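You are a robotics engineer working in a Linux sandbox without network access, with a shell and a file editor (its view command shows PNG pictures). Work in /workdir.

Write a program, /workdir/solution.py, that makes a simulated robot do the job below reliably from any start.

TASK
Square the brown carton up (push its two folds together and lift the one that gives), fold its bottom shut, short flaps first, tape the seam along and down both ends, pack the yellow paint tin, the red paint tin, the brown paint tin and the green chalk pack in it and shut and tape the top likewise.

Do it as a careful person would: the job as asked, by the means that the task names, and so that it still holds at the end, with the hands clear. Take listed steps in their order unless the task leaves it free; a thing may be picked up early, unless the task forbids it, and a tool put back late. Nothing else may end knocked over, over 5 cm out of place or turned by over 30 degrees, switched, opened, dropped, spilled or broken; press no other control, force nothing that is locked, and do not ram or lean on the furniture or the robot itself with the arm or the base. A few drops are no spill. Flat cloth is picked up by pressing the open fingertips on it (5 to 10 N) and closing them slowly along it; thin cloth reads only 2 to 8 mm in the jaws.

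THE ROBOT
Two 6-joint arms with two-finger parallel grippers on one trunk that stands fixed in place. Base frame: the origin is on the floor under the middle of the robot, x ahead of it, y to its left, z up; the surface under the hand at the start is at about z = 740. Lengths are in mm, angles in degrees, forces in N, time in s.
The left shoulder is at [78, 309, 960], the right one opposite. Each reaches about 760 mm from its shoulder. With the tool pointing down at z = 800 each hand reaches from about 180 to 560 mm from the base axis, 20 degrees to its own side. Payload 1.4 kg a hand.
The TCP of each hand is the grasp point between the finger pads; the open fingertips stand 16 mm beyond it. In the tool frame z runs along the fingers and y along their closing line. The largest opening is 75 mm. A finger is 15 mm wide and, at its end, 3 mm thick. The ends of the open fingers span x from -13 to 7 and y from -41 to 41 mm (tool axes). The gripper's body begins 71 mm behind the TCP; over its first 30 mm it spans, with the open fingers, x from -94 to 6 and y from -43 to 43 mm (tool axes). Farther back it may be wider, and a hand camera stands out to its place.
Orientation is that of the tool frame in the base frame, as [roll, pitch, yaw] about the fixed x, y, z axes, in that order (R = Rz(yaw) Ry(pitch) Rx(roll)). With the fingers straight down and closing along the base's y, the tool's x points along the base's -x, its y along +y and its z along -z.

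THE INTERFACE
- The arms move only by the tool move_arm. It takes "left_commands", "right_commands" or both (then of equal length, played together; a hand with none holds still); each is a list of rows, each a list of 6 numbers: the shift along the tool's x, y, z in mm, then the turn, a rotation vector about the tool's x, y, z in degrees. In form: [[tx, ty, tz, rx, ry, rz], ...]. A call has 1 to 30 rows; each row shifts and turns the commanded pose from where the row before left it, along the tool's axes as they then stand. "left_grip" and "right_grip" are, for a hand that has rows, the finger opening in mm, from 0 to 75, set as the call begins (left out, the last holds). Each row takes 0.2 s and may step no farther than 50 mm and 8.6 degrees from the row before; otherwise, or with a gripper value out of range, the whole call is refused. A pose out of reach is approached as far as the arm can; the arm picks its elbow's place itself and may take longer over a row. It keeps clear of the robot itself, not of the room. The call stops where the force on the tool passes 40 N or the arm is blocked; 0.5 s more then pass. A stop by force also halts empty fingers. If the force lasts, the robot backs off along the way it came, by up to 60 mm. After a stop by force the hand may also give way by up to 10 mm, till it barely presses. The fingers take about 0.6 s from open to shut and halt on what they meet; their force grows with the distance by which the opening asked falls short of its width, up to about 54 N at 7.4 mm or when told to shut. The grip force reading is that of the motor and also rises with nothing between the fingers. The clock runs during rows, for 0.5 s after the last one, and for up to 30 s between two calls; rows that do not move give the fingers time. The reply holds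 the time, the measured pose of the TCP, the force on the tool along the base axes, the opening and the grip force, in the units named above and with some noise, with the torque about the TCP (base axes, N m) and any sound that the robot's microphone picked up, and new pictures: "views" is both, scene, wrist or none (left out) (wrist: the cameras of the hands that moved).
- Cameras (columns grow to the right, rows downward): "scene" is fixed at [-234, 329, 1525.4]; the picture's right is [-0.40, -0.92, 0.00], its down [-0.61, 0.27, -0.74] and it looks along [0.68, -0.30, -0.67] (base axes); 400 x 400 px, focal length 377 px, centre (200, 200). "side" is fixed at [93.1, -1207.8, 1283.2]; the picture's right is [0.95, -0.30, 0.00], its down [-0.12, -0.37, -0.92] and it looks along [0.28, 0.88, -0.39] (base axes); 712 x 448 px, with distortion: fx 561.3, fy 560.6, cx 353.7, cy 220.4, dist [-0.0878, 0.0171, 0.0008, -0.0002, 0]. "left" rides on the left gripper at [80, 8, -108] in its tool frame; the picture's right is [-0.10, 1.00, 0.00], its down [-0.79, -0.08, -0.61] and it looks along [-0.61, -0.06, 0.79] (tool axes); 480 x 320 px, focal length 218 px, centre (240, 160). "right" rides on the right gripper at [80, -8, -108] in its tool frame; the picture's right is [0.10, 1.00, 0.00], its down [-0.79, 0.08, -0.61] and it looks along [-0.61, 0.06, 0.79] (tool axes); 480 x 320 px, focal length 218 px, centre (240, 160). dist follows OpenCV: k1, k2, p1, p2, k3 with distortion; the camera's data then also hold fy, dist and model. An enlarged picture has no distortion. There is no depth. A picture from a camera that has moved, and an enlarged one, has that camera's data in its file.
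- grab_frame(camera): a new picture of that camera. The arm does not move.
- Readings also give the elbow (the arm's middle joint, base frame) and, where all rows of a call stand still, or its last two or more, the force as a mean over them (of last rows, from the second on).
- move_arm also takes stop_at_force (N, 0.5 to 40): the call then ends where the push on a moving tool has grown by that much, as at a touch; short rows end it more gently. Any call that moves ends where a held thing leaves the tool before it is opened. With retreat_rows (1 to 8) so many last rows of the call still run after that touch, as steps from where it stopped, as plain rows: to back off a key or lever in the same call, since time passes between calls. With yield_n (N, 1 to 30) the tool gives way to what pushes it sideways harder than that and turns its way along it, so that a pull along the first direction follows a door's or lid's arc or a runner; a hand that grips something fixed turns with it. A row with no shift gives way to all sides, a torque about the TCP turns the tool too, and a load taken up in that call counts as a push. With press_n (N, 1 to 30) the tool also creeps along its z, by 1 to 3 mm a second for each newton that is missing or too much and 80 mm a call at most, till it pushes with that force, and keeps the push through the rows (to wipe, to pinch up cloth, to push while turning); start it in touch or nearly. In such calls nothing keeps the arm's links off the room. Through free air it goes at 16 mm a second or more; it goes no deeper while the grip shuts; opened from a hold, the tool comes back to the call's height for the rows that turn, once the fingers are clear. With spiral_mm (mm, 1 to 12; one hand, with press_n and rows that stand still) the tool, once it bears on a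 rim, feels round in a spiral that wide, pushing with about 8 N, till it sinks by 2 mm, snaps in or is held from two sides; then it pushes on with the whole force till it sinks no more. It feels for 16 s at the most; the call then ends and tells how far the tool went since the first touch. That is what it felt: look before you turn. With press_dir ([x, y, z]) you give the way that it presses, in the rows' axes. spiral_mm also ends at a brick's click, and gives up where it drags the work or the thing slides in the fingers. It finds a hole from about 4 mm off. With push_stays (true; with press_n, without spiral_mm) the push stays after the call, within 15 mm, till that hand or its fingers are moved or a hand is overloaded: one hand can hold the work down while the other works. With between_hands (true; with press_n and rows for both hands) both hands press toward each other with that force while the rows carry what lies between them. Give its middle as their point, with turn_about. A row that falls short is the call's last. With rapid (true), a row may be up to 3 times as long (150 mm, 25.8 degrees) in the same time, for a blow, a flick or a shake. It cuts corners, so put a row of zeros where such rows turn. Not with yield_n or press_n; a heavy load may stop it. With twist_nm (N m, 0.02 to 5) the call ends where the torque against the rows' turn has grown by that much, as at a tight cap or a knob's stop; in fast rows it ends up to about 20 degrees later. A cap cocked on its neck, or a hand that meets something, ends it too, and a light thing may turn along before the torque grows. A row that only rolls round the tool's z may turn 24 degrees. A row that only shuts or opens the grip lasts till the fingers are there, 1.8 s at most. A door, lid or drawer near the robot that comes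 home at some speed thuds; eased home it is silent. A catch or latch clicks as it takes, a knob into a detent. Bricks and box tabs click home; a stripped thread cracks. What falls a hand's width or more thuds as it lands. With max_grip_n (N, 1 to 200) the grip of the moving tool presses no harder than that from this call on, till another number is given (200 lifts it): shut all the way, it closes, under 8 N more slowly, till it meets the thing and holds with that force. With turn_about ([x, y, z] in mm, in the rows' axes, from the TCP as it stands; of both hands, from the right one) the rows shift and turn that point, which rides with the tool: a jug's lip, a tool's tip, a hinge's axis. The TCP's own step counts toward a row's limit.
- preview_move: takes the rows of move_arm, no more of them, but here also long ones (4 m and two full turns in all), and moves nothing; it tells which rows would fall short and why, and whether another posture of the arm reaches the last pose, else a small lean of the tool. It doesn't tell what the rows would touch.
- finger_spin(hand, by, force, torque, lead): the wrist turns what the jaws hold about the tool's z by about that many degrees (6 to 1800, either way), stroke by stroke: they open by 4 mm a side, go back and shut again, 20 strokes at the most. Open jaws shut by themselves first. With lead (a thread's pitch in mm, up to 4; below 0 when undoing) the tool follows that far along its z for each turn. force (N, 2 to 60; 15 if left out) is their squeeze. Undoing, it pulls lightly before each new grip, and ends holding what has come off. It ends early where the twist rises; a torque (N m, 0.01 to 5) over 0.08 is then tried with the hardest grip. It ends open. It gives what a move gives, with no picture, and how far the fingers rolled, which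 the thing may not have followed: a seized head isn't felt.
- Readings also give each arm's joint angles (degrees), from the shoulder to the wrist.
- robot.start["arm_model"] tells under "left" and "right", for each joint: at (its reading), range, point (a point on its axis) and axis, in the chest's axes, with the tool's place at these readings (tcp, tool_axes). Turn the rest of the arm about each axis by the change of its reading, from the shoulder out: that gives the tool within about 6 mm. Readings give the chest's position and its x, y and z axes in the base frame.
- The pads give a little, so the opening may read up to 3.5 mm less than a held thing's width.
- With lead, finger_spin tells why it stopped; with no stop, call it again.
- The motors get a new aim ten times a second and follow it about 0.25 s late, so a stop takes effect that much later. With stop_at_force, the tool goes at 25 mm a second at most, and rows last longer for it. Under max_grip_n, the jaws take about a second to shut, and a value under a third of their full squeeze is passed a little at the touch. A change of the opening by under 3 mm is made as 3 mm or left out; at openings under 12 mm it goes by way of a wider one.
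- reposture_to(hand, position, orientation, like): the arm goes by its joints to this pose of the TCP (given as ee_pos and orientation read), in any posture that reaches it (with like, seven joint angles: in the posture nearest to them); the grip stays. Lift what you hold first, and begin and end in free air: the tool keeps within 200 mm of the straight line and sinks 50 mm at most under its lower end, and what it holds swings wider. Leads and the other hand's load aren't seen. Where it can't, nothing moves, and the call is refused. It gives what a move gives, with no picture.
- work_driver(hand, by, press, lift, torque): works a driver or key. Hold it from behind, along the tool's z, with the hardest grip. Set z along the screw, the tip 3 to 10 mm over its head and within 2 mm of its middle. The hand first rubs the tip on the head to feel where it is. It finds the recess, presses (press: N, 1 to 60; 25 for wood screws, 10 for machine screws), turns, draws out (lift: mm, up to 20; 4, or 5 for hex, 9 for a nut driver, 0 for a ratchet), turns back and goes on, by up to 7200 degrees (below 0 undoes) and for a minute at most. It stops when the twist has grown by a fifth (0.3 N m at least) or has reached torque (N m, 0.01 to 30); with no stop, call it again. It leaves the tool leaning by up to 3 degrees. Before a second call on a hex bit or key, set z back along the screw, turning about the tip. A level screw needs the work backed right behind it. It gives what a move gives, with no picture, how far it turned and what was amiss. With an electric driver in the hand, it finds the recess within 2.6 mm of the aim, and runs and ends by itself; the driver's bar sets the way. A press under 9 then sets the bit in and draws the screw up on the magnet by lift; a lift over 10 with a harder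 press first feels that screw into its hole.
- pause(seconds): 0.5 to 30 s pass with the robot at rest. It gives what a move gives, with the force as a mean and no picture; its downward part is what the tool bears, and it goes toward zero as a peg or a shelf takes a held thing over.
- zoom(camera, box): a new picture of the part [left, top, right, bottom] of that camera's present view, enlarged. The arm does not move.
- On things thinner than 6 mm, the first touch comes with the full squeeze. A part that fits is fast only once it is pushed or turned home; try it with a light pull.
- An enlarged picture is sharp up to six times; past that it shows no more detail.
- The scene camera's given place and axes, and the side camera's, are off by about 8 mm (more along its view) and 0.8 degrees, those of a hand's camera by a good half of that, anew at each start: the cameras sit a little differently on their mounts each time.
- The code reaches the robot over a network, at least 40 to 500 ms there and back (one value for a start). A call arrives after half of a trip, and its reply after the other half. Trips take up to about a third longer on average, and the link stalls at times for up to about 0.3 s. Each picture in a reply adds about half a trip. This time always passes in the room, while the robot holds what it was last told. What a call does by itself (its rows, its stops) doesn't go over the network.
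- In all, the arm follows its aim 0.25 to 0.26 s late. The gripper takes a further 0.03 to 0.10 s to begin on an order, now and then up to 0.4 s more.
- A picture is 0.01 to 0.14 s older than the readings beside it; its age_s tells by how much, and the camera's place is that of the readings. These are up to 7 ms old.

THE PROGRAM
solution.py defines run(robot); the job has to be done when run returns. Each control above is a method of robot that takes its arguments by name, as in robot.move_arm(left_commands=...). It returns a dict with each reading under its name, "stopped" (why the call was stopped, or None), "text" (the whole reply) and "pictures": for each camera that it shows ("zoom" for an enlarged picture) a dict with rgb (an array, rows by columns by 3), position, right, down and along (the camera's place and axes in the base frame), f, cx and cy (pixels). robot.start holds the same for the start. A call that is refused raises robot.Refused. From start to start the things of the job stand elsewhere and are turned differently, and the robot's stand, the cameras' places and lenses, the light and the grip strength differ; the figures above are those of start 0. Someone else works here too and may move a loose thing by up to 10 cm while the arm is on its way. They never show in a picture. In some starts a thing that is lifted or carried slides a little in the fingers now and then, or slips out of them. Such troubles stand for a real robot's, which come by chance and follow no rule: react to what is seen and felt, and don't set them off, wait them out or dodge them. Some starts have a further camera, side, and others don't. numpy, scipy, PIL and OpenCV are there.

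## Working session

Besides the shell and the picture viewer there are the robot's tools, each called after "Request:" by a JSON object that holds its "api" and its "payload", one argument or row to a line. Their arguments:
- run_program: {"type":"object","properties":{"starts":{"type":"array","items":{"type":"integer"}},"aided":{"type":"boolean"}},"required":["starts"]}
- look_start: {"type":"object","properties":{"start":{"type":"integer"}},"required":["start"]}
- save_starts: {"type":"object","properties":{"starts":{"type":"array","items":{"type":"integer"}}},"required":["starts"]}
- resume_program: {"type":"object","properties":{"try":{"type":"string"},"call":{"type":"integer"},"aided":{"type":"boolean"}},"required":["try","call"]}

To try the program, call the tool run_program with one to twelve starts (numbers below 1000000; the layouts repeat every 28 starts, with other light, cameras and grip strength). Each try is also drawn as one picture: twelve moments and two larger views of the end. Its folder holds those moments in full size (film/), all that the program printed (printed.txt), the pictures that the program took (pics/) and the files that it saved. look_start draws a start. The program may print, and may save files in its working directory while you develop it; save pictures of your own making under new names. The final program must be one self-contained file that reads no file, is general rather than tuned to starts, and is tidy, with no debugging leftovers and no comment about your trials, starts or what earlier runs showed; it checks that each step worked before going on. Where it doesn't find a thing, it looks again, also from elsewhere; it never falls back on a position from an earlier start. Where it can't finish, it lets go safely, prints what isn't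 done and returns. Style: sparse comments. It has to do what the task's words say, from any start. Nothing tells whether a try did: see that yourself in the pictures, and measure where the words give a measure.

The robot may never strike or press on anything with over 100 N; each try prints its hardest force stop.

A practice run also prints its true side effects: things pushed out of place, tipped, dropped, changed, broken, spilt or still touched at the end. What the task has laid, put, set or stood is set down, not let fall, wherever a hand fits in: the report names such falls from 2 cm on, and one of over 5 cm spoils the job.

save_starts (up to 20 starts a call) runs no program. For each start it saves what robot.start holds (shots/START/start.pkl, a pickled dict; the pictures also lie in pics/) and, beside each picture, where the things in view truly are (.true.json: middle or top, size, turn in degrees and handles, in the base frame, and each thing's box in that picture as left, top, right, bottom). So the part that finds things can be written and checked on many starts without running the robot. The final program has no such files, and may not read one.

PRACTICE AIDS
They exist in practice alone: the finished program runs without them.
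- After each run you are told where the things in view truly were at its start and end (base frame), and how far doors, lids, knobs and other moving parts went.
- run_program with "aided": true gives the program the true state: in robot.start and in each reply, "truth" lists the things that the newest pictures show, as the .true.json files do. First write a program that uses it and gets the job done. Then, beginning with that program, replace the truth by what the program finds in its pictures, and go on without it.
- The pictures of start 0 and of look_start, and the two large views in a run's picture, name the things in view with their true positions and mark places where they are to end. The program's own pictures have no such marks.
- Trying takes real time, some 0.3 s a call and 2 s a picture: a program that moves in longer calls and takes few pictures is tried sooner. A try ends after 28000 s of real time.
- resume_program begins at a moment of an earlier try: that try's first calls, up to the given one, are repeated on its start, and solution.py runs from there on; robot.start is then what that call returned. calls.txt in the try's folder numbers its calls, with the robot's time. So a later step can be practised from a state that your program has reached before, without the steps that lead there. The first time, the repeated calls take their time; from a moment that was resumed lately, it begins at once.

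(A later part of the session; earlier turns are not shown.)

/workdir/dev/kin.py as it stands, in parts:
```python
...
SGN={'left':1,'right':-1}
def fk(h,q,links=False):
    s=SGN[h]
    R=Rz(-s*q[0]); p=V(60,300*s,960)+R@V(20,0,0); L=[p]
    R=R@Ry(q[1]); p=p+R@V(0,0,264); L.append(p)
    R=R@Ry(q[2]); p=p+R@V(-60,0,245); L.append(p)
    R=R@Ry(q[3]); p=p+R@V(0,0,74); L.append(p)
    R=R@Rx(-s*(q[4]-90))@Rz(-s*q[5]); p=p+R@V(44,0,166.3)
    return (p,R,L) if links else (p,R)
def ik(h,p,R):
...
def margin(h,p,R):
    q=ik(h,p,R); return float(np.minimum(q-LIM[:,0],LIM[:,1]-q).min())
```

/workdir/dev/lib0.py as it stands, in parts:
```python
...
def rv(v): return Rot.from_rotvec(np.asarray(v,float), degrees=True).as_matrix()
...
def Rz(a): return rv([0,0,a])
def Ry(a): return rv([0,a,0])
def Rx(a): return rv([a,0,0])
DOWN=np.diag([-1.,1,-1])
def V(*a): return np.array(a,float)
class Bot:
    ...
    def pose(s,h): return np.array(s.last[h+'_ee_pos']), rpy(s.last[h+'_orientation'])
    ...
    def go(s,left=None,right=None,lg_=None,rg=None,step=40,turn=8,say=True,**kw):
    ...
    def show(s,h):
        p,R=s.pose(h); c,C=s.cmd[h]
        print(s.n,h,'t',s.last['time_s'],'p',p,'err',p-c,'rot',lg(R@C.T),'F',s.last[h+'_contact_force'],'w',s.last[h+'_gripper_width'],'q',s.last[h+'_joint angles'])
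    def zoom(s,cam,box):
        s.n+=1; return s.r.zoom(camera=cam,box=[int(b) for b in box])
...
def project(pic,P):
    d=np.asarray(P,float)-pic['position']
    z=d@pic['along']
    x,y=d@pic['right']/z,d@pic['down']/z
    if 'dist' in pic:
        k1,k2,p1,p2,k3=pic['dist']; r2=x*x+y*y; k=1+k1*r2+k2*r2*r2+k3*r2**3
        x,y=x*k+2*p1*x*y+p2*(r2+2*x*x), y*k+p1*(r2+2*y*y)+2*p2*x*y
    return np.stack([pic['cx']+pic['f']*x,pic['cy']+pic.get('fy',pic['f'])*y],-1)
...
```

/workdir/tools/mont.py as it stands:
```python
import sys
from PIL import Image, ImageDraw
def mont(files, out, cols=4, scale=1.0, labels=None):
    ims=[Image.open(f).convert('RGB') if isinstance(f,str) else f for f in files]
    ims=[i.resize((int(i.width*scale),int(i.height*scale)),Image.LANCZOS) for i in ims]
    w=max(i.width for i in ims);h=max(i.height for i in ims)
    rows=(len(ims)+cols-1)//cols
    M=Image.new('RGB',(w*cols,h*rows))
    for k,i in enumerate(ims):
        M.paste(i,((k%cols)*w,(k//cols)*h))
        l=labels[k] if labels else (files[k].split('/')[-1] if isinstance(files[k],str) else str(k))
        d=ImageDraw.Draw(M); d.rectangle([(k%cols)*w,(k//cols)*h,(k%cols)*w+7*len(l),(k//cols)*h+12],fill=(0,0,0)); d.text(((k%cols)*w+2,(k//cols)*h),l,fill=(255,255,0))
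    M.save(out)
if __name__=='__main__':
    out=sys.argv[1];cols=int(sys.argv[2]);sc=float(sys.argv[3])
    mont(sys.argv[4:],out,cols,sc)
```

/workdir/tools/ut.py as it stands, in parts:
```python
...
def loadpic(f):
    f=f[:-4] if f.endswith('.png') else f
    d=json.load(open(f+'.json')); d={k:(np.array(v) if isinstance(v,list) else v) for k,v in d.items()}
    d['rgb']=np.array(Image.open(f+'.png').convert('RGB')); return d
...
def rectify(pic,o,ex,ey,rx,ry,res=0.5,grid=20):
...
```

View /workdir/scratch/a.png

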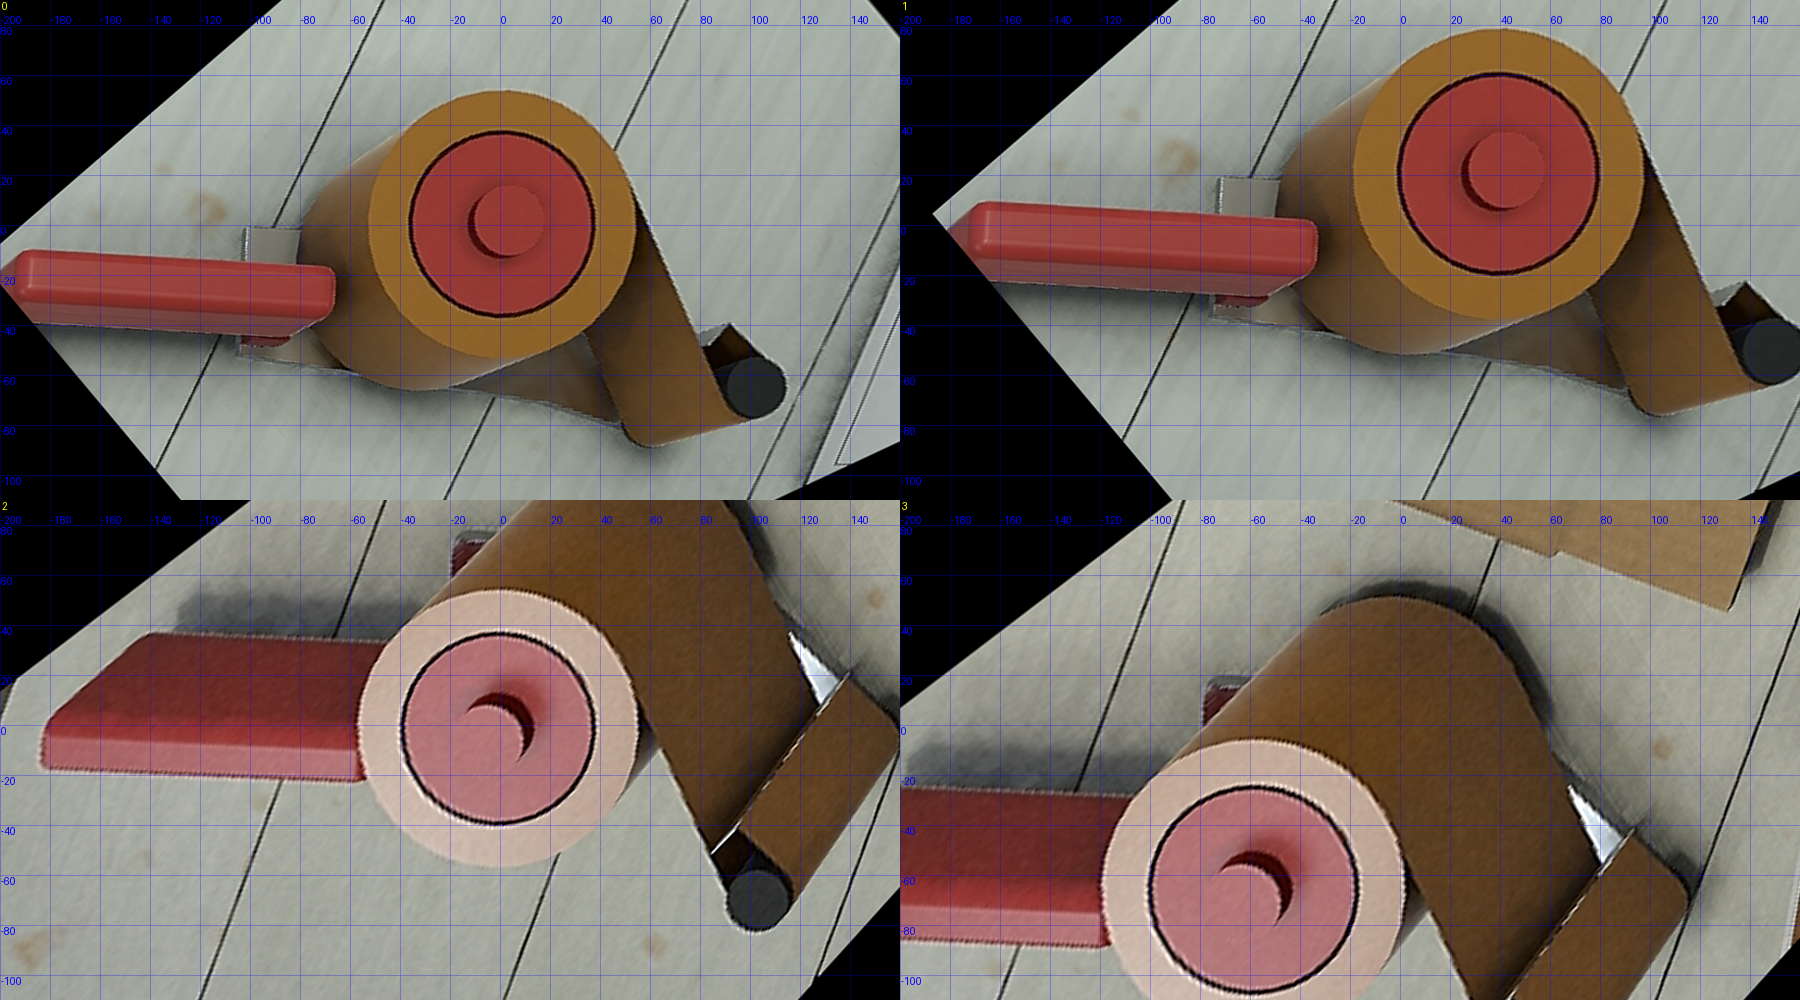

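```bash
cd /workdir; cat > dev/e3.py <<'E'
def run(robot):
    b=Bot(robot)
    b.go(right=[(V(250,-420,1000),Rz(-30)@DOWN)],left=[(V(250,420,1000),Rz(30)@DOWN)])
    b.zoom('scene',[80,175,235,330]); b.zoom('scene',[80,240,150,310]); b.zoom('scene',[160,240,230,310])
    log=[]
    for (x,y,z,yaw,tilt,side) in [(400,-150,950,0,-8,0),(400,-150,950,30,-8,0),(380,-200,900,50,0,0),(350,-100,900,0,0,0),(350,-100,980,0,0,0),(300,-100,950,0,15,0),(420,-300,900,80,0,0),(420,-300,900,80,-15,0),(420,-300,900,80,15,0),(400,-150,950,0,-8,0),(400,-100,950,0,-8,20),(400,-200,950,0,-8,-20),(420,-20,900,-30,0,0),(400,-150,950,0,-8,0)]:
        R=Rz(yaw)@Ry(-tilt)@Rx(-side)@DOWN
        m=margin('right',V(x,y,z),R)
        if m<1: print('skip',x,y,z,m); continue
        r=b.go(right=[(V(x,y,z),R)]*3,views='wrist')
        log.append({k:v for k,v in r.items()})
    pickle.dump(log,open('log.pkl','wb'))
E
cat dev/lib0.py dev/kin.py dev/e3.py > solution.py
```

```text
(no output)
```

Request:
{"api": "run_program", "payload": {
  "starts": [22]
}}

```text
start 22: the program ran to its end; ended at 23 s after 13 calls; force stops 0; side effects: none; picture: runs/006_start22/film.png
truly, at the start (base frame, mm): brown carton middle [431.0, -86.0, 742.0], turned -89.0 degrees; yellow paint tin middle [446.0, 144.0, 759.0], turned 32.0 degrees; brown carton inside top [387.0, -87.0, 813.0], turned -89.0 degrees; red paint tin middle [575.0, 233.0, 759.0], turned -71.0 degrees; brown paint tin middle [301.0, 122.0, 759.0], turned 94.0 degrees; green chalk pack middle [640.0, 99.0, 753.0], turned -87.0 degrees; brown carton front bottom flap middle [345.0, -88.0, 742.0], turned to 0.0 degrees (shut 90.0, open 0.0); brown carton left bottom flap middle [348.0, -58.0, 748.0],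 turned to 0.0 degrees (shut 90.0, open 0.0); brown carton back bottom flap middle [348.0, -228.0, 751.0], turned to 0.0 degrees (shut 90.0, open 0.0); brown carton right bottom flap middle [352.0, -258.0, 744.0], turned to -0.0 degrees (shut 90.0, open 0.0); brown carton left wall middle [431.0, -56.0, 748.0], turned to 2.0 degrees (shut 90.0, open 0.0); brown carton back wall middle [434.0, -226.0, 751.0], turned to 178.0 degrees (shut 90.0, open 0.0); brown carton right wall middle [435.0, -256.0, 744.0], turned to 2.0 degrees (shut 90.0, open 0.0); brown carton left top flap middle [513.0, -55.0, 748.0], turned to 0.0 degrees (shut 90.0, open 0.0); brown carton front top flap middle [518.0, -85.0, 742.0], turned to 0.0 degrees (shut 90.0, open 0.0); brown carton back top flap middle [520.0, -224.0, 751.0], turned to 0.0 degrees (shut 90.0, open 0.0)
truly, at the end (base frame, mm): brown carton middle [431.0, -86.0, 742.0], turned -89.0 degrees; yellow paint tin middle [446.0, 144.0, 759.0], turned 32.0 degrees; brown carton inside top [387.0, -87.0, 813.0], turned -89.0 degrees; red paint tin middle [575.0, 233.0, 759.0], turned -71.0 degrees; brown paint tin middle [301.0, 122.0, 759.0], turned 94.0 degrees; green chalk pack middle [640.0, 99.0, 753.0], turned -87.0 degrees; brown carton left wall middle [431.0, -56.0, 748.0], turned to 2.0 degrees (shut 90.0, open 0.0); brown carton left bottom flap middle [348.0, -58.0, 748.0], turned to 0.0 degrees (shut 90.0, open 0.0); brown carton left top flap middle [513.0, -55.0, 748.0], turned to 0.0 degrees (shut 90.0, open 0.0); brown carton front bottom flap middle [345.0, -88.0, 742.0], turned to 0.0 degrees (shut 90.0, open 0.0); brown carton front top flap middle [518.0, -85.0, 742.0], turned to 0.0 degrees (shut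 90.0, open 0.0); brown carton back wall middle [434.0, -226.0, 751.0], turned to 178.0 degrees (shut 90.0, open 0.0); brown carton back bottom flap middle [348.0, -228.0, 751.0], turned to 0.0 degrees (shut 90.0, open 0.0); brown carton back top flap middle [520.0, -224.0, 751.0], turned to 0.0 degrees (shut 90.0, open 0.0); brown carton right wall middle [435.0, -256.0, 744.0], turned to 2.0 degrees (shut 90.0, open 0.0); brown carton right bottom flap middle [352.0, -258.0, 744.0], turned to -0.0 degrees (shut 90.0, open 0.0)
truly, parts that move: brown carton front bottom flap turns from 90 (shut) to 0 (open) degrees: 0 at the start, 0 to 0 on the way, 0 at the end; brown carton left bottom flap turns from 90 (shut) to 0 (open) degrees: 0 at the start, 0 to 0 on the way, 0 at the end; brown carton back bottom flap turns from 90 (shut) to 0 (open) degrees: 0 at the start, 0 to 0 on the way, 0 at the end; brown carton right bottom flap turns from 90 (shut) to 0 (open) degrees: -0 at the start, -0 to -0 on the way, -0 at the end; brown carton left wall turns from 90 (shut) to 0 (open) degrees: 2 at the start, 2 to 2 on the way, 2 at the end; brown carton back wall turns from 90 (shut) to 0 (open) degrees: 178 at the start, 178 to 178 on the way, 178 at the end; brown carton right wall turns from 90 (shut) to 0 (open) degrees: 2 at the start, 2 to 2 on the way, 2 at the end; brown carton left top flap turns from 90 (shut) to 0 (open) degrees: 0 at the start, 0 to 0 on the way, 0 at the end
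1 left t 2.2 p [ 248.6  419.6 1001.5] err [-1.4 -0.4  1.5] rot [ 0.1  0.5 -0. ] F [-1.9, -0.8, -1.4] w 74.9 q [-31.8, -0.6, 0.0, 100.3, 80.6, 90.3, -1.8]
1 right t 2.2 p [ 247.2 -418.   999.4] err [-2.8  2.  -0.6] rot [-0.4  0.1 -0.2] F [-3.8, 3.6, -3.4] w 74.9 q [-31.7, -1.5, 0.0, 101.7, 79.7, 90.3, -1.5]
skip 400 -150 950 -0.6441669325388659
skip 400 -150 950 -2.1984578266841766
5 right t 5.8 p [ 376.9 -201.1  902.6] err [-3.1 -1.1  2.6] rot [ 0.2 -0.1 -0.7] F [-4.5, -2.0, -0.7] w 74.9 q [20.9, 23.3, 0.0, 94.0, 62.6, 89.8, -28.5]
6 right t 8.3 p [ 350.4 -101.1  901.1] err [ 0.4 -1.1  1.1] rot [ 0.2 -0.1  0.1] F [0.9, -1.0, 0.3] w 74.9 q [30.7, 27.5, 0.0, 88.3, 64.0, 89.9, 30.6]
7 right t 9.8 p [ 350.9 -101.8  974.1] err [ 0.9 -1.8 -5.9] rot [-0.3  0.6  0.1] F [-1.3, -1.1, -3.6] w 74.9 q [30.6, 27.2, 0.0, 72.2, 81.3, 89.9, 30.5]
8 right t 11.3 p [300.2 -99.4 948.5] err [ 0.2  0.6 -1.5] rot [-0.2  0.8  0. ] F [4.5, 2.3, 2.3] w 74.9 q [39.7, 6.5, 0.0, 103.9, 58.6, 99.2, 38.8]
9 right t 14.6 p [ 419.1 -298.   901.6] err [-0.9  2.   1.6] rot [ 0.3 -0.4 -0.1] F [-4.7, -0.4, 0.2] w 74.9 q [6.9, 22.9, 0.0, 94.8, 61.9, 89.7, -73.0]
10 right t 16.1 p [ 419.5 -300.6  901.6] err [-0.5 -0.6  1.6] rot [ 0.8 -0.3 -0.1] F [-4.3, -2.7, -1.1] w 74.9 q [12.3, 28.5, 0.0, 90.6, 66.3, 103.2, -66.9]
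11 right t 18.0 p [ 419.9 -299.   897.4] err [-0.1  1.  -2.6] rot [-0.6  0.9 -0.1] F [4.3, 1.0, 0.0] w 74.9 q [0.4, 21.2, 0.0, 96.9, 60.0, 75.8, -79.2]
skip 400 -150 950 -0.6441669325388659
skip 400 -100 950 -43.78295568743792
12 right t 21.3 p [ 399.6 -203.   950.5] err [-0.4 -3.   0.5] rot [-0.2 -0.6  0.2] F [-4.5, -1.0, -1.6] w 74.9 q [5.8, 32.2, 0.0, 73.8, 79.4, 69.6, 5.9]
13 right t 23.4 p [421.1 -18.2 903.2] err [1.1 1.8 3.2] rot [ 0.7 -0.4  0.2] F [-10.8, -7.9, -2.6] w 74.9 q [32.9, 49.7, 0.0, 51.2, 78.4, 89.7, 62.7]
skip 400 -150 950 -0.6441669325388659
```

```bash
cd /workdir; D=$(ls -d runs/*start22|tail -1); ls $D; cut -c1-200 $D/printed.txt; python3 - <<E
exec(open('/workdir/tools/ut.py').read())
fs=sorted(glob.glob('$D/pics/*zoom.png'))
R=Rz(-89)
ims=[rectify(loadpic(fs[0]),V(431,-86,750),R[:,0],R[:,1],(-120,260),(-140,140),0.4),Image.open(fs[1]).resize((700,700))]
mont(ims,'scratch/a.png',2)
E
```

```text
calls.txt
film
film.png
log.pkl
pics
printed.txt
solution.py
1 left t 2.2 p [ 248.6  419.6 1001.5] err [-1.4 -0.4  1.5] rot [ 0.1  0.5 -0. ] F [-1.9, -0.8, -1.4] w 74.9 q [-31.8, -0.6, 0.0, 100.3, 80.6, 90.3, -1.8]
1 right t 2.2 p [ 247.2 -418.   999.4] err [-2.8  2.  -0.6] rot [-0.4  0.1 -0.2] F [-3.8, 3.6, -3.4] w 74.9 q [-31.7, -1.5, 0.0, 101.7, 79.7, 90.3, -1.5]
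skip 400 -150 950 -0.6441669325388659
skip 400 -150 950 -2.1984578266841766
5 right t 5.8 p [ 376.9 -201.1  902.6] err [-3.1 -1.1  2.6] rot [ 0.2 -0.1 -0.7] F [-4.5, -2.0, -0.7] w 74.9 q [20.9, 23.3, 0.0, 94.0, 62.6, 89.8, -28.5]
6 right t 8.3 p [ 350.4 -101.1  901.1] err [ 0.4 -1.1  1.1] rot [ 0.2 -0.1  0.1] F [0.9, -1.0, 0.3] w 74.9 q [30.7, 27.5, 0.0, 88.3, 64.0, 89.9, 30.6]
7 right t 9.8 p [ 350.9 -101.8  974.1] err [ 0.9 -1.8 -5.9] rot [-0.3  0.6  0.1] F [-1.3, -1.1, -3.6] w 74.9 q [30.6, 27.2, 0.0, 72.2, 81.3, 89.9, 30.5]
8 right t 11.3 p [300.2 -99.4 948.5] err [ 0.2  0.6 -1.5] rot [-0.2  0.8  0. ] F [4.5, 2.3, 2.3] w 74.9 q [39.7, 6.5, 0.0, 103.9, 58.6, 99.2, 38.8]
9 right t 14.6 p [ 419.1 -298.   901.6] err [-0.9  2.   1.6] rot [ 0.3 -0.4 -0.1] F [-4.7, -0.4, 0.2] w 74.9 q [6.9, 22.9, 0.0, 94.8, 61.9, 89.7, -73.0]
10 right t 16.1 p [ 419.5 -300.6  901.6] err [-0.5 -0.6  1.6] rot [ 0.8 -0.3 -0.1] F [-4.3, -2.7, -1.1] w 74.9 q [12.3, 28.5, 0.0, 90.6, 66.3, 103.2, -66.9]
11 right t 18.0 p [ 419.9 -299.   897.4] err [-0.1  1.  -2.6] rot [-0.6  0.9 -0.1] F [4.3, 1.0, 0.0] w 74.9 q [0.4, 21.2, 0.0, 96.9, 60.0, 75.8, -79.2]
skip 400 -150 950 -0.6441669325388659
skip 400 -100 950 -43.78295568743792
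12 right t 21.3 p [ 399.6 -203.   950.5] err [-0.4 -3.   0.5] rot [-0.2 -0.6  0.2] F [-4.5, -1.0, -1.6] w 74.9 q [5.8, 32.2, 0.0, 73.8, 79.4, 69.6, 5.9]
13 right t 23.4 p [421.1 -18.2 903.2] err [1.1 1.8 3.2] rot [ 0.7 -0.4  0.2] F [-10.8, -7.9, -2.6] w 74.9 q [32.9, 49.7, 0.0, 51.2, 78.4, 89.7, 62.7]
skip 400 -150 950 -0.6441669325388659
```

View /workdir/scratch/a.png

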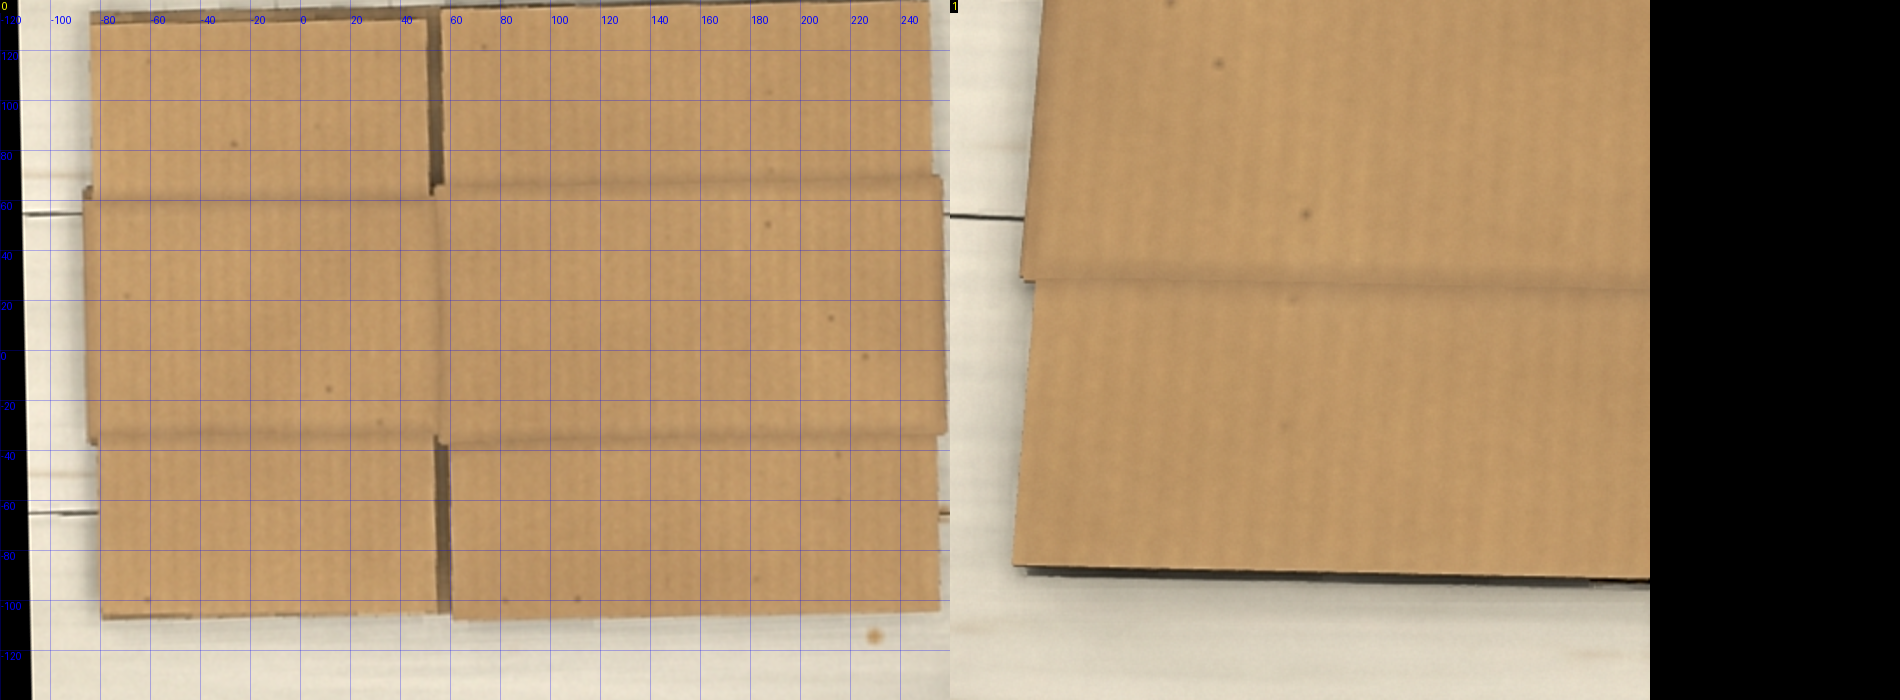

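```bash
cd /workdir; cat >> tools/ut.py <<'E'
from scipy.optimize import least_squares
from scipy.ndimage import map_coordinates
def brown(rgb):
    f=cv2.GaussianBlur(rgb.astype(np.float32),(0,0),0.7)
    return (f[...,0]-f[...,2])/(f.sum(-1)+30), f.mean(-1)
def moved(pic,x,about):
    Q=rv(x[3:]); d=dict(pic); d['position']=about+Q@(pic['position']-about)+x[:3]
    for k in ('right','down','along'): d[k]=Q@pic[k]
    return d
def flat_edges():
    segs=[]
    for s in (1,-1):
        segs+=[((-97,s*121.5,742),(38,s*121.5,742),(0,s,0)),((43,s*121.5,751),(237,s*121.5,751),(0,s,0)),((-97,s*52,744),(-97,s*118,744),(-1,0,0)),((237,s*52,751),(237,s*118,751),(1,0,0))]
    segs+=[((-100,-48,744),(-100,48,744),(-1,0,0)),((240,-48,751),(240,48,751),(1,0,0))]
    P=[];N=[]
    for a,b,n in segs:
        a,b=V(*a),V(*b); k=int(np.linalg.norm(b-a)/5)
        for t in np.linspace(0.05,0.95,k): P.append(a+t*(b-a)); N.append(n)
    return np.array(P),np.array(N,float)
def fit_cam(pic,c,yaw,about):
    P,N=flat_edges(); P=P@Rz(yaw).T+V(c[0],c[1],0); N=N@Rz(yaw).T
    B,L=brown(pic['rgb']); x=np.zeros(6); H,W=B.shape
    for rng in (25,20,12,8,5,3,3):
        cam=moved(pic,x,about); u=project(cam,P); n=project(cam,P+N)-u
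        T=np.cross(N,[0,0,1]); t=project(cam,P+T)-u; t/=np.linalg.norm(t,axis=1)[:,None]; n=n-t*(n*t).sum(1)[:,None]; n/=np.linalg.norm(n,axis=1)[:,None]
        s=np.arange(-rng,rng+.01,.25); U=u[:,None]+s[None,:,None]*n[:,None]
        g=lambda I,o: map_coordinates(I,[(U+o*n[:,None])[...,1]-.5,(U+o*n[:,None])[...,0]-.5],order=1,cval=np.nan)
        sc=np.nan_to_num((g(B,-1)-g(B,1))*(g(L,3)>80)*(g(L,-3)>80)*(g(B,-3)>0.12),nan=-1)
        k=sc.argmax(1); ok=(sc.max(1)>0.05)&((P-cam['position'])@cam['along']>30)
        tg=U[np.arange(len(k)),k]
        f=lambda x:np.r_[((project(moved(pic,x,about),P[ok])-tg[ok])*n[ok]).sum(1),x[:3]/15,x[3:]/5]
        r=least_squares(f,x,loss='cauchy',f_scale=max(.5,rng/6)); x=r.x
    sd=np.sqrt(np.diag(np.linalg.inv(r.jac.T@r.jac)))
    return x,ok.sum(),np.median(np.abs(r.fun[:-6])),sd
E
python3 - <<'E'
exec(open('/workdir/tools/ut.py').read())
log=pickle.load(open('runs/006_start22/log.pkl','rb'))
for r in log:
    x,n,e,sd=fit_cam(r['pictures']['right'],(431,-86),-89,V(*r['right_ee_pos']))
    print(np.delete(r['right_joint angles'],2),x,n,round(e,2),sd)
for s in range(32):
    d=pickle.load(open(f'shots/{s}/start.pkl','rb')); T={}
    for f in glob.glob(f'shots/{s%28}/pics/*.true.json')+glob.glob(f'shots/{s%28+28}/pics/*.true.json'):
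        for t in json.load(open(f))['things']: T[t['name']]=t
    if 'brown carton' not in T: continue
    x,n,e,sd=fit_cam(d['pictures']['right'],T['brown carton']['centre'],T['brown carton']['yaw'],V(*d['right_ee_pos']))
    print(s,x,n,round(e,2),sd)
E
```

```text
[ 20.9  23.3  94.   62.6  89.8 -28.5] [-3.8 -2.9 -4.6 -2.2  1.7  0.2] 163 0.25 [1.  1.1 0.9 0.2 0.3 0.1]
[30.7 27.5 88.3 64.  89.9 30.6] [ 0.1 -2.6 -7.7 -3.8  1.7  0.3] 176 0.24 [0.5 1.9 0.9 0.4 0.2 0.1]
[30.6 27.2 72.2 81.3 89.9 30.5] [-0.4 -3.4 -6.9 -3.2  1.6  0.5] 191 0.25 [1.  2.5 1.  0.5 0.3 0.1]
[ 39.7   6.5 103.9  58.6  99.2  38.8] [  3.4  -3.3 -10.8  -4.3   1.9  -0. ] 177 0.25 [0.7 2.1 1.  0.4 0.2 0.2]
[  6.9  22.9  94.8  61.9  89.7 -73. ] [-5.8  2.4 -4.5 -0.9  1.8  0.3] 162 0.25 [1.6 0.5 0.6 0.1 0.4 0.1]
[ 12.3  28.5  90.6  66.3 103.2 -66.9] [-5.5 -2.1 -3.4 -1.   1.2  0.3] 96 0.25 [7.  1.2 1.7 0.5 2.  0.3]
[  0.4  21.2  96.9  60.   75.8 -79.2] [-7.   4.4 -6.3 -0.7  2.2  0.2] 177 0.25 [1.5 0.4 0.6 0.1 0.4 0.1]
[ 5.8 32.2 73.8 79.4 69.6  5.9] [-3.   3.1 -2.9 -1.9  1.8  0.4] 189 0.25 [1.4 2.3 1.2 0.5 0.4 0.1]
[32.9 49.7 51.2 78.4 89.7 62.7] [ 0.7 -6.1 -8.  -3.2  1.8  0.4] 151 0.24 [1.3 0.8 1.  0.2 0.4 0.1]
0 [-3.4  7.9 -4.1 -0.4 -4.6 -4. ] 157 0.24 [1.8 3.1 0.7 0.5 0.4 0.2]
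1 [-1.2 -3.7  1.4 -2.1  2.4  0.9] 182 0.24 [1.4 4.3 0.8 0.8 0.3 0.1]
2 [ 11.1  -0.5 -10.6  -1.3   1.    1.8] 174 0.25 [1.4 2.3 1.2 0.4 0.3 0.2]
3 [ 10.6   5.9 -11.9   1.4  -3.2  -0.7] 130 0.25 [1.4 3.3 1.1 0.6 0.3 0.3]
5 [ 5.1  6.5 -3.2  0.5 -0.5  5.1] 136 0.28 [1.  6.2 3.6 0.7 0.5 0.6]
6 [ 3.1 -3.2 -9.1 -2.1  1.  -2.5] 174 0.25 [1.  2.  1.5 0.4 0.3 0.2]
7 [-4.7 -2.   6.   0.6  0.3  2.7] 135 0.23 [2.4 4.2 0.6 0.7 0.5 0.3]
8 [ 3.9 -0.6  0.2 -1.3  1.2  0.7] 180 0.25 [1.1 1.9 0.8 0.3 0.3 0.2]
11 [ 4.   5.9 -4.5  1.4 -4.3 -4.9] 128 0.24 [2.4 2.3 0.8 0.5 0.4 0.2]
12 [-0.5 -4.  -2.6 -1.5 -1.   1.7] 200 0.25 [1.4 1.9 1.5 0.3 0.3 0.1]
13 [-7.2 -1.8 -4.   0.2  1.2 -0.8] 161 0.25 [1.6 2.4 0.8 0.4 0.3 0.2]
14 [ 2.5  7.5 -5.9 -1.5  0.1 -2.9] 140 0.25 [1.4 3.3 2.2 0.6 0.4 0.3]
15 [11.3 -3.6  0.8 -3.1  2.4 -0.8] 158 0.26 [1.2 3.4 1.5 0.6 0.3 0.3]
16 [-2.5  0.7 -1.9 -1.5  1.6 -1.6] 149 0.25 [1.  3.1 1.3 0.5 0.3 0.3]
17 [ 6.  -1.  -8.3 -1.  -1.8  1. ] 123 0.24 [2.6 3.8 2.4 0.8 0.4 0.4]
18 [ 0.8  1.2  1.7 -0.3 -2.   1.4] 146 0.24 [2.6 3.1 1.1 0.5 0.5 0.2]
19 [-8.5  2.5 11.3 -0.8  0.6  3. ] 166 0.25 [1.  4.  1.2 0.6 0.2 0.3]
20 [ 5.5 -0.  -5.6  0.9  0.8 -3.1] 180 0.24 [1.1 4.5 1.2 0.8 0.2 0.2]
21 [  4.1   1.  -12.2  -1.4   1.2   1.9] 111 0.23 [1.7 2.6 2.6 0.5 0.5 0.3]
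22 [ 0.  -0.6 -6.7 -3.8  1.8  0.5] 169 0.25 [1.  2.9 0.9 0.5 0.2 0.2]
23 [ 1.9 -6.2 -6.5 -0.3  0.1 -2.6] 183 0.02 [1.5 1.7 2.3 0.4 0.5 0.1]
24 [ 1.8 -8.2  3.3  0.8  3.4  1.6] 173 0.24 [2.3 1.7 2.5 0.3 0.6 0.2]
25 [ 1.7  8.4  9.   0.6 -2.1 -3.1] 166 0.25 [0.9 3.  1.6 0.5 0.3 0.2]
26 [-2.8 -2.2  7.9 -0.4  0.4  0.2] 201 0.25 [1.6 3.4 1.4 0.5 0.3 0.2]
28 [-2.4  8.7 -3.6  0.8 -3.3 -4. ] 182 0.25 [1.5 2.3 1.1 0.4 0.3 0.2]
29 [-3.6 -9.5 17.2 -1.6  1.6  0.8] 195 0.24 [1.8 5.8 1.4 1.  0.4 0.2]
30 [ 1.9 -5.   2.9 -2.1  1.1  2. ] 129 0.24 [2.3 2.5 0.8 0.5 0.4 0.2]
31 [-3.  18.7  3.9  1.2 -2.6 -0.7] 138 0.24 [1.4 4.2 1.8 0.7 0.3 0.3]
```

```bash
cd /workdir; cat > dev/e4.py <<'E'
CAMP={'left':V(80,8,-108),'right':V(80,-8,-108)}
def run(robot):
    b=Bot(robot); rng=np.random.default_rng(1)
    T={t['name']:t for t in robot.start['truth']}
    c=T['brown carton inside']; C=V(*c['top'])+Rz(c['yaw'])@V(70,44,0); C[2]=748
    b.go(right=[(V(250,-480,1000),Rz(-30)@DOWN)],left=[(V(250,480,1000),Rz(30)@DOWN)])
    log=[]
    for h in ('right','left'):
        s=SGN[h]; Q=[]
        while len(Q)<16:
            q=rng.uniform([-10,-20,45,-30,30,-110],[70,70,150,85,150,110]); p,R=fk(h,q)
            cam=p+R@CAMP[h]; d=R.T@(C-cam); ang=np.degrees(np.arctan2(-d[0],d[2]))
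            if not(850<p[2]<1060 and 230<p[0]<520 and 12<ang<30 and abs(d[1])<0.3*np.linalg.norm(d) and np.linalg.norm(d)<450 and s*p[1]>-130 and cam[2]>880): continue
            if (p+R@V(-94,0,-71))[2]<860 or (p+R@V(-94,0,-71))[0]>580: continue
            Q.append(q)
        cur=ik(h,*b.cmd[h])
        while Q:
            k=int(np.argmin([np.abs(q-cur).max() for q in Q])); q=Q.pop(k)
            way=[fk(h,cur+(q-cur)*t) for t in np.linspace(0,1,5)[1:]]; cur=q
            r=b.go(**{h:way+[way[-1]]*2},views='wrist',say=False); log.append((h,dict(r)))
            if np.linalg.norm(b.pose(h)[0]-b.cmd[h][0])>12: b.show(h); b.cmd[h]=b.pose(h)
        q=ik(h,V(250,480*s,1000),Rz(30*s)@DOWN)
        b.go(**{h:[fk(h,cur+(q-cur)*t) for t in np.linspace(0,1,5)[1:]]})
    pickle.dump(log,open('log.pkl','wb'))
E
cat dev/lib0.py dev/kin.py dev/e4.py > solution.py
```

```text
(no output)
```

Request:
{"api": "run_program", "payload": {
  "starts": [6,25],
  "aided": true
}}

```text
start 6: the program ran to its end; ended at 96 s after 35 calls; force stops 0; side effects: none; picture: runs/007_start6/film.png
truly, at the start (base frame, mm): brown carton middle [420.0, -60.0, 742.0], turned -90.0 degrees; yellow paint tin middle [457.0, 199.0, 759.0], turned 2.0 degrees; brown carton inside top [375.0, -60.0, 813.0], turned -90.0 degrees; red paint tin middle [604.0, 130.0, 759.0], turned -175.0 degrees; brown paint tin middle [474.0, 302.0, 759.0], turned -159.0 degrees; green chalk pack middle [342.0, 296.0, 753.0], turned -70.0 degrees; brown carton left bottom flap middle [338.0, -30.0, 748.0], turned to 0.0 degrees (shut 90.0, open 0.0); brown carton front bottom flap middle [334.0, -60.0, 742.0], turned to 0.0 degrees (shut 90.0, open 0.0); brown carton left wall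 middle [420.0, -30.0, 748.0], turned to 2.0 degrees (shut 90.0, open 0.0); brown carton back bottom flap middle [334.0, -200.0, 751.0], turned to 0.0 degrees (shut 90.0, open 0.0); brown carton right bottom flap middle [338.0, -230.0, 744.0], turned to -0.0 degrees (shut 90.0, open 0.0); brown carton back wall middle [420.0, -200.0, 751.0], turned to 178.0 degrees (shut 90.0, open 0.0); brown carton left top flap middle [502.0, -30.0, 748.0], turned to 0.0 degrees (shut 90.0, open 0.0); brown carton front top flap middle [506.0, -60.0, 742.0], turned to 0.0 degrees (shut 90.0, open 0.0); brown carton right wall middle [420.0, -230.0, 744.0], turned to 2.0 degrees (shut 90.0, open 0.0); brown carton back top flap middle [506.0, -200.0, 751.0], turned to 0.0 degrees (shut 90.0, open 0.0)
truly, at the end (base frame, mm): yellow paint tin middle [457.0, 199.0, 759.0], turned 2.0 degrees; brown carton inside top [375.0, -60.0, 813.0], turned -90.0 degrees; red paint tin middle [604.0, 130.0, 759.0], turned -175.0 degrees; brown paint tin middle [474.0, 302.0, 759.0], turned -159.0 degrees; green chalk pack middle [342.0, 296.0, 753.0], turned -70.0 degrees; red tape gun middle [454.0, -456.0, 769.0], turned 10.0 degrees; brown carton right bottom flap middle [338.0, -230.0, 744.0], turned to -0.0 degrees (shut 90.0, open 0.0); brown carton back bottom flap middle [334.0, -200.0, 751.0], turned to 0.0 degrees (shut 90.0, open 0.0); brown carton right wall middle [420.0, -230.0, 744.0], turned to 2.0 degrees (shut 90.0, open 0.0); brown carton back wall middle [420.0, -200.0, 751.0], turned to 178.0 degrees (shut 90.0, open 0.0); brown carton right top flap middle [502.0, -230.0, 744.0], turned to -0.0 degrees (shut 90.0, open 0.0)
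truly, parts that move: brown carton left bottom flap turns from 90 (shut) to 0 (open) degrees: 0 at the start, 0 to 0 on the way, 0 at the end; brown carton front bottom flap turns from 90 (shut) to 0 (open) degrees: 0 at the start, 0 to 0 on the way, 0 at the end; brown carton left wall turns from 90 (shut) to 0 (open) degrees: 2 at the start, 2 to 2 on the way, 2 at the end; brown carton back bottom flap turns from 90 (shut) to 0 (open) degrees: 0 at the start, 0 to 0 on the way, 0 at the end; brown carton right bottom flap turns from 90 (shut) to 0 (open) degrees: -0 at the start, -0 to -0 on the way, -0 at the end; brown carton back wall turns from 90 (shut) to 0 (open) degrees: 178 at the start, 178 to 178 on the way, 178 at the end; brown carton left top flap turns from 90 (shut) to 0 (open) degrees: 0 at the start, 0 to 0 on the way, 0 at the end; brown carton front top flap turns from 90 (shut) to 0 (open) degrees: 0 at the start, 0 to 0 on the way, 0 at the end
1 left t 3.0 p [ 247.8  479.9 1001.4] err [-2.2 -0.1  1.4] rot [ 0.3 -0.1  0.1] F [-1.6, -3.0, -1.1] w 75.1 q [-41.7, 6.6, 0.0, 92.6, 80.5, 90.2, -11.5]
1 right t 3.0 p [ 248.  -479.3  998.2] err [-2.   0.7 -1.8] rot [-0.3  0.2 -0. ] F [-4.7, 5.3, -3.9] w 75.1 q [-41.5, 6.7, 0.0, 93.4, 79.9, 90.4, -11.5]
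18 right t 51.6 p [ 248.8 -479.8 1000. ] err [-1.2  0.2 -0. ] rot [-0.3  0.4  0.6] F [-3.9, 4.9, -4.6] w 75.1 q [-41.3, 7.0, 0.0, 92.6, 80.4, 90.5, -11.9]
35 left t 95.8 p [253.3 481.  998.5] err [ 3.3  1.  -1.5] rot [ 0.1 -0.5 -0.3] F [3.7, 2.5, 2.7] w 75.1 q [-41.4, 7.5, 0.0, 92.3, 79.8, 89.7, -11.7]

start 25: the program ran to its end; ended at 96 s after 35 calls; force stops 0; side effects: none; picture: runs/007_start25/film.png
truly, at the start (base frame, mm): brown carton middle [446.0, -42.0, 742.0], turned -90.0 degrees; yellow paint tin middle [543.0, 288.0, 759.0], turned -73.0 degrees; brown carton inside top [402.0, -42.0, 813.0], turned -90.0 degrees; red paint tin middle [284.0, 329.0, 759.0], turned -76.0 degrees; brown paint tin middle [351.0, 206.0, 759.0], turned -119.0 degrees; green chalk pack middle [421.0, 353.0, 753.0], turned -150.0 degrees; brown carton left bottom flap middle [364.0, -12.0, 748.0], turned to 0.0 degrees (shut 90.0, open 0.0); brown carton front bottom flap middle [360.0, -42.0, 742.0], turned to 0.0 degrees (shut 90.0, open 0.0); brown carton back bottom flap middle [360.0, -182.0, 751.0], turned to 0.0 degrees (shut 90.0, open 0.0); brown carton left wall middle [446.0, -11.0, 748.0], turned to 2.0 degrees (shut 90.0, open 0.0); brown carton right bottom flap middle [364.0, -212.0, 744.0], turned to -0.0 degrees (shut 90.0, open 0.0); brown carton back wall middle [447.0, -181.0, 751.0], turned to 178.0 degrees (shut 90.0, open 0.0); brown carton right wall middle [447.0, -212.0, 744.0], turned to 2.0 degrees (shut 90.0, open 0.0); brown carton left top flap middle [529.0, -11.0, 748.0], turned to 0.0 degrees (shut 90.0, open 0.0); brown carton front top flap middle [533.0, -41.0, 742.0], turned to 0.0 degrees (shut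 90.0, open 0.0); brown carton back top flap middle [533.0, -181.0, 751.0], turned to 0.0 degrees (shut 90.0, open 0.0)
truly, at the end (base frame, mm): brown carton middle [446.0, -42.0, 742.0], turned -90.0 degrees; yellow paint tin middle [543.0, 288.0, 759.0], turned -73.0 degrees; brown carton inside top [402.0, -42.0, 813.0], turned -90.0 degrees; red paint tin middle [284.0, 329.0, 759.0], turned -76.0 degrees; brown paint tin middle [351.0, 206.0, 759.0], turned -119.0 degrees; green chalk pack middle [421.0, 353.0, 753.0], turned -150.0 degrees; red tape gun middle [429.0, -395.0, 769.0], turned 17.0 degrees; brown carton right bottom flap middle [364.0, -212.0, 744.0], turned to -0.0 degrees (shut 90.0, open 0.0); brown carton back bottom flap middle [360.0, -182.0, 751.0], turned to 0.0 degrees (shut 90.0, open 0.0); brown carton right wall middle [447.0, -212.0, 744.0], turned to 2.0 degrees (shut 90.0, open 0.0); brown carton back wall middle [447.0, -181.0, 751.0], turned to 178.0 degrees (shut 90.0, open 0.0)
truly, parts that move: brown carton left bottom flap turns from 90 (shut) to 0 (open) degrees: 0 at the start, 0 to 0 on the way, 0 at the end; brown carton front bottom flap turns from 90 (shut) to 0 (open) degrees: 0 at the start, 0 to 0 on the way, 0 at the end; brown carton back bottom flap turns from 90 (shut) to 0 (open) degrees: 0 at the start, 0 to 0 on the way, 0 at the end; brown carton left wall turns from 90 (shut) to 0 (open) degrees: 2 at the start, 2 to 2 on the way, 2 at the end; brown carton right bottom flap turns from 90 (shut) to 0 (open) degrees: -0 at the start, -0 to -0 on the way, -0 at the end; brown carton back wall turns from 90 (shut) to 0 (open) degrees: 178 at the start, 178 to 178 on the way, 178 at the end; brown carton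 right wall turns from 90 (shut) to 0 (open) degrees: 2 at the start, 2 to 2 on the way, 2 at the end; brown carton left top flap turns from 90 (shut) to 0 (open) degrees: 0 at the start, 0 to 0 on the way, 0 at the end
1 left t 2.8 p [250.4 477.4 999.9] err [ 0.4 -2.6 -0.1] rot [ 0.3 -0.4  0.2] F [-3.1, -1.5, -1.8] w 75.0 q [-41.2, 6.5, 0.0, 93.1, 79.9, 89.9, -11.0]
1 right t 2.8 p [ 248.4 -479.4  999.5] err [-1.6  0.6 -0.5] rot [-0.3  0.1 -0.1] F [-3.7, 4.5, -4.4] w 75.0 q [-41.5, 6.7, 0.0, 93.0, 80.2, 90.3, -11.4]
18 right t 50.3 p [ 248.3 -478.9  999.3] err [-1.7  1.1 -0.7] rot [-0.6 -0.   0.7] F [-1.2, 2.6, -2.0] w 75.0 q [-41.2, 6.4, 0.0, 93.4, 79.8, 90.4, -11.9]
35 left t 96.3 p [250.8 477.5 999.4] err [ 0.8 -2.5 -0.6] rot [-0.4 -0.6 -0.5] F [-4.2, -3.4, -2.9] w 75.0 q [-41.4, 6.8, 0.0, 92.9, 80.1, 89.4, -11.9]
```

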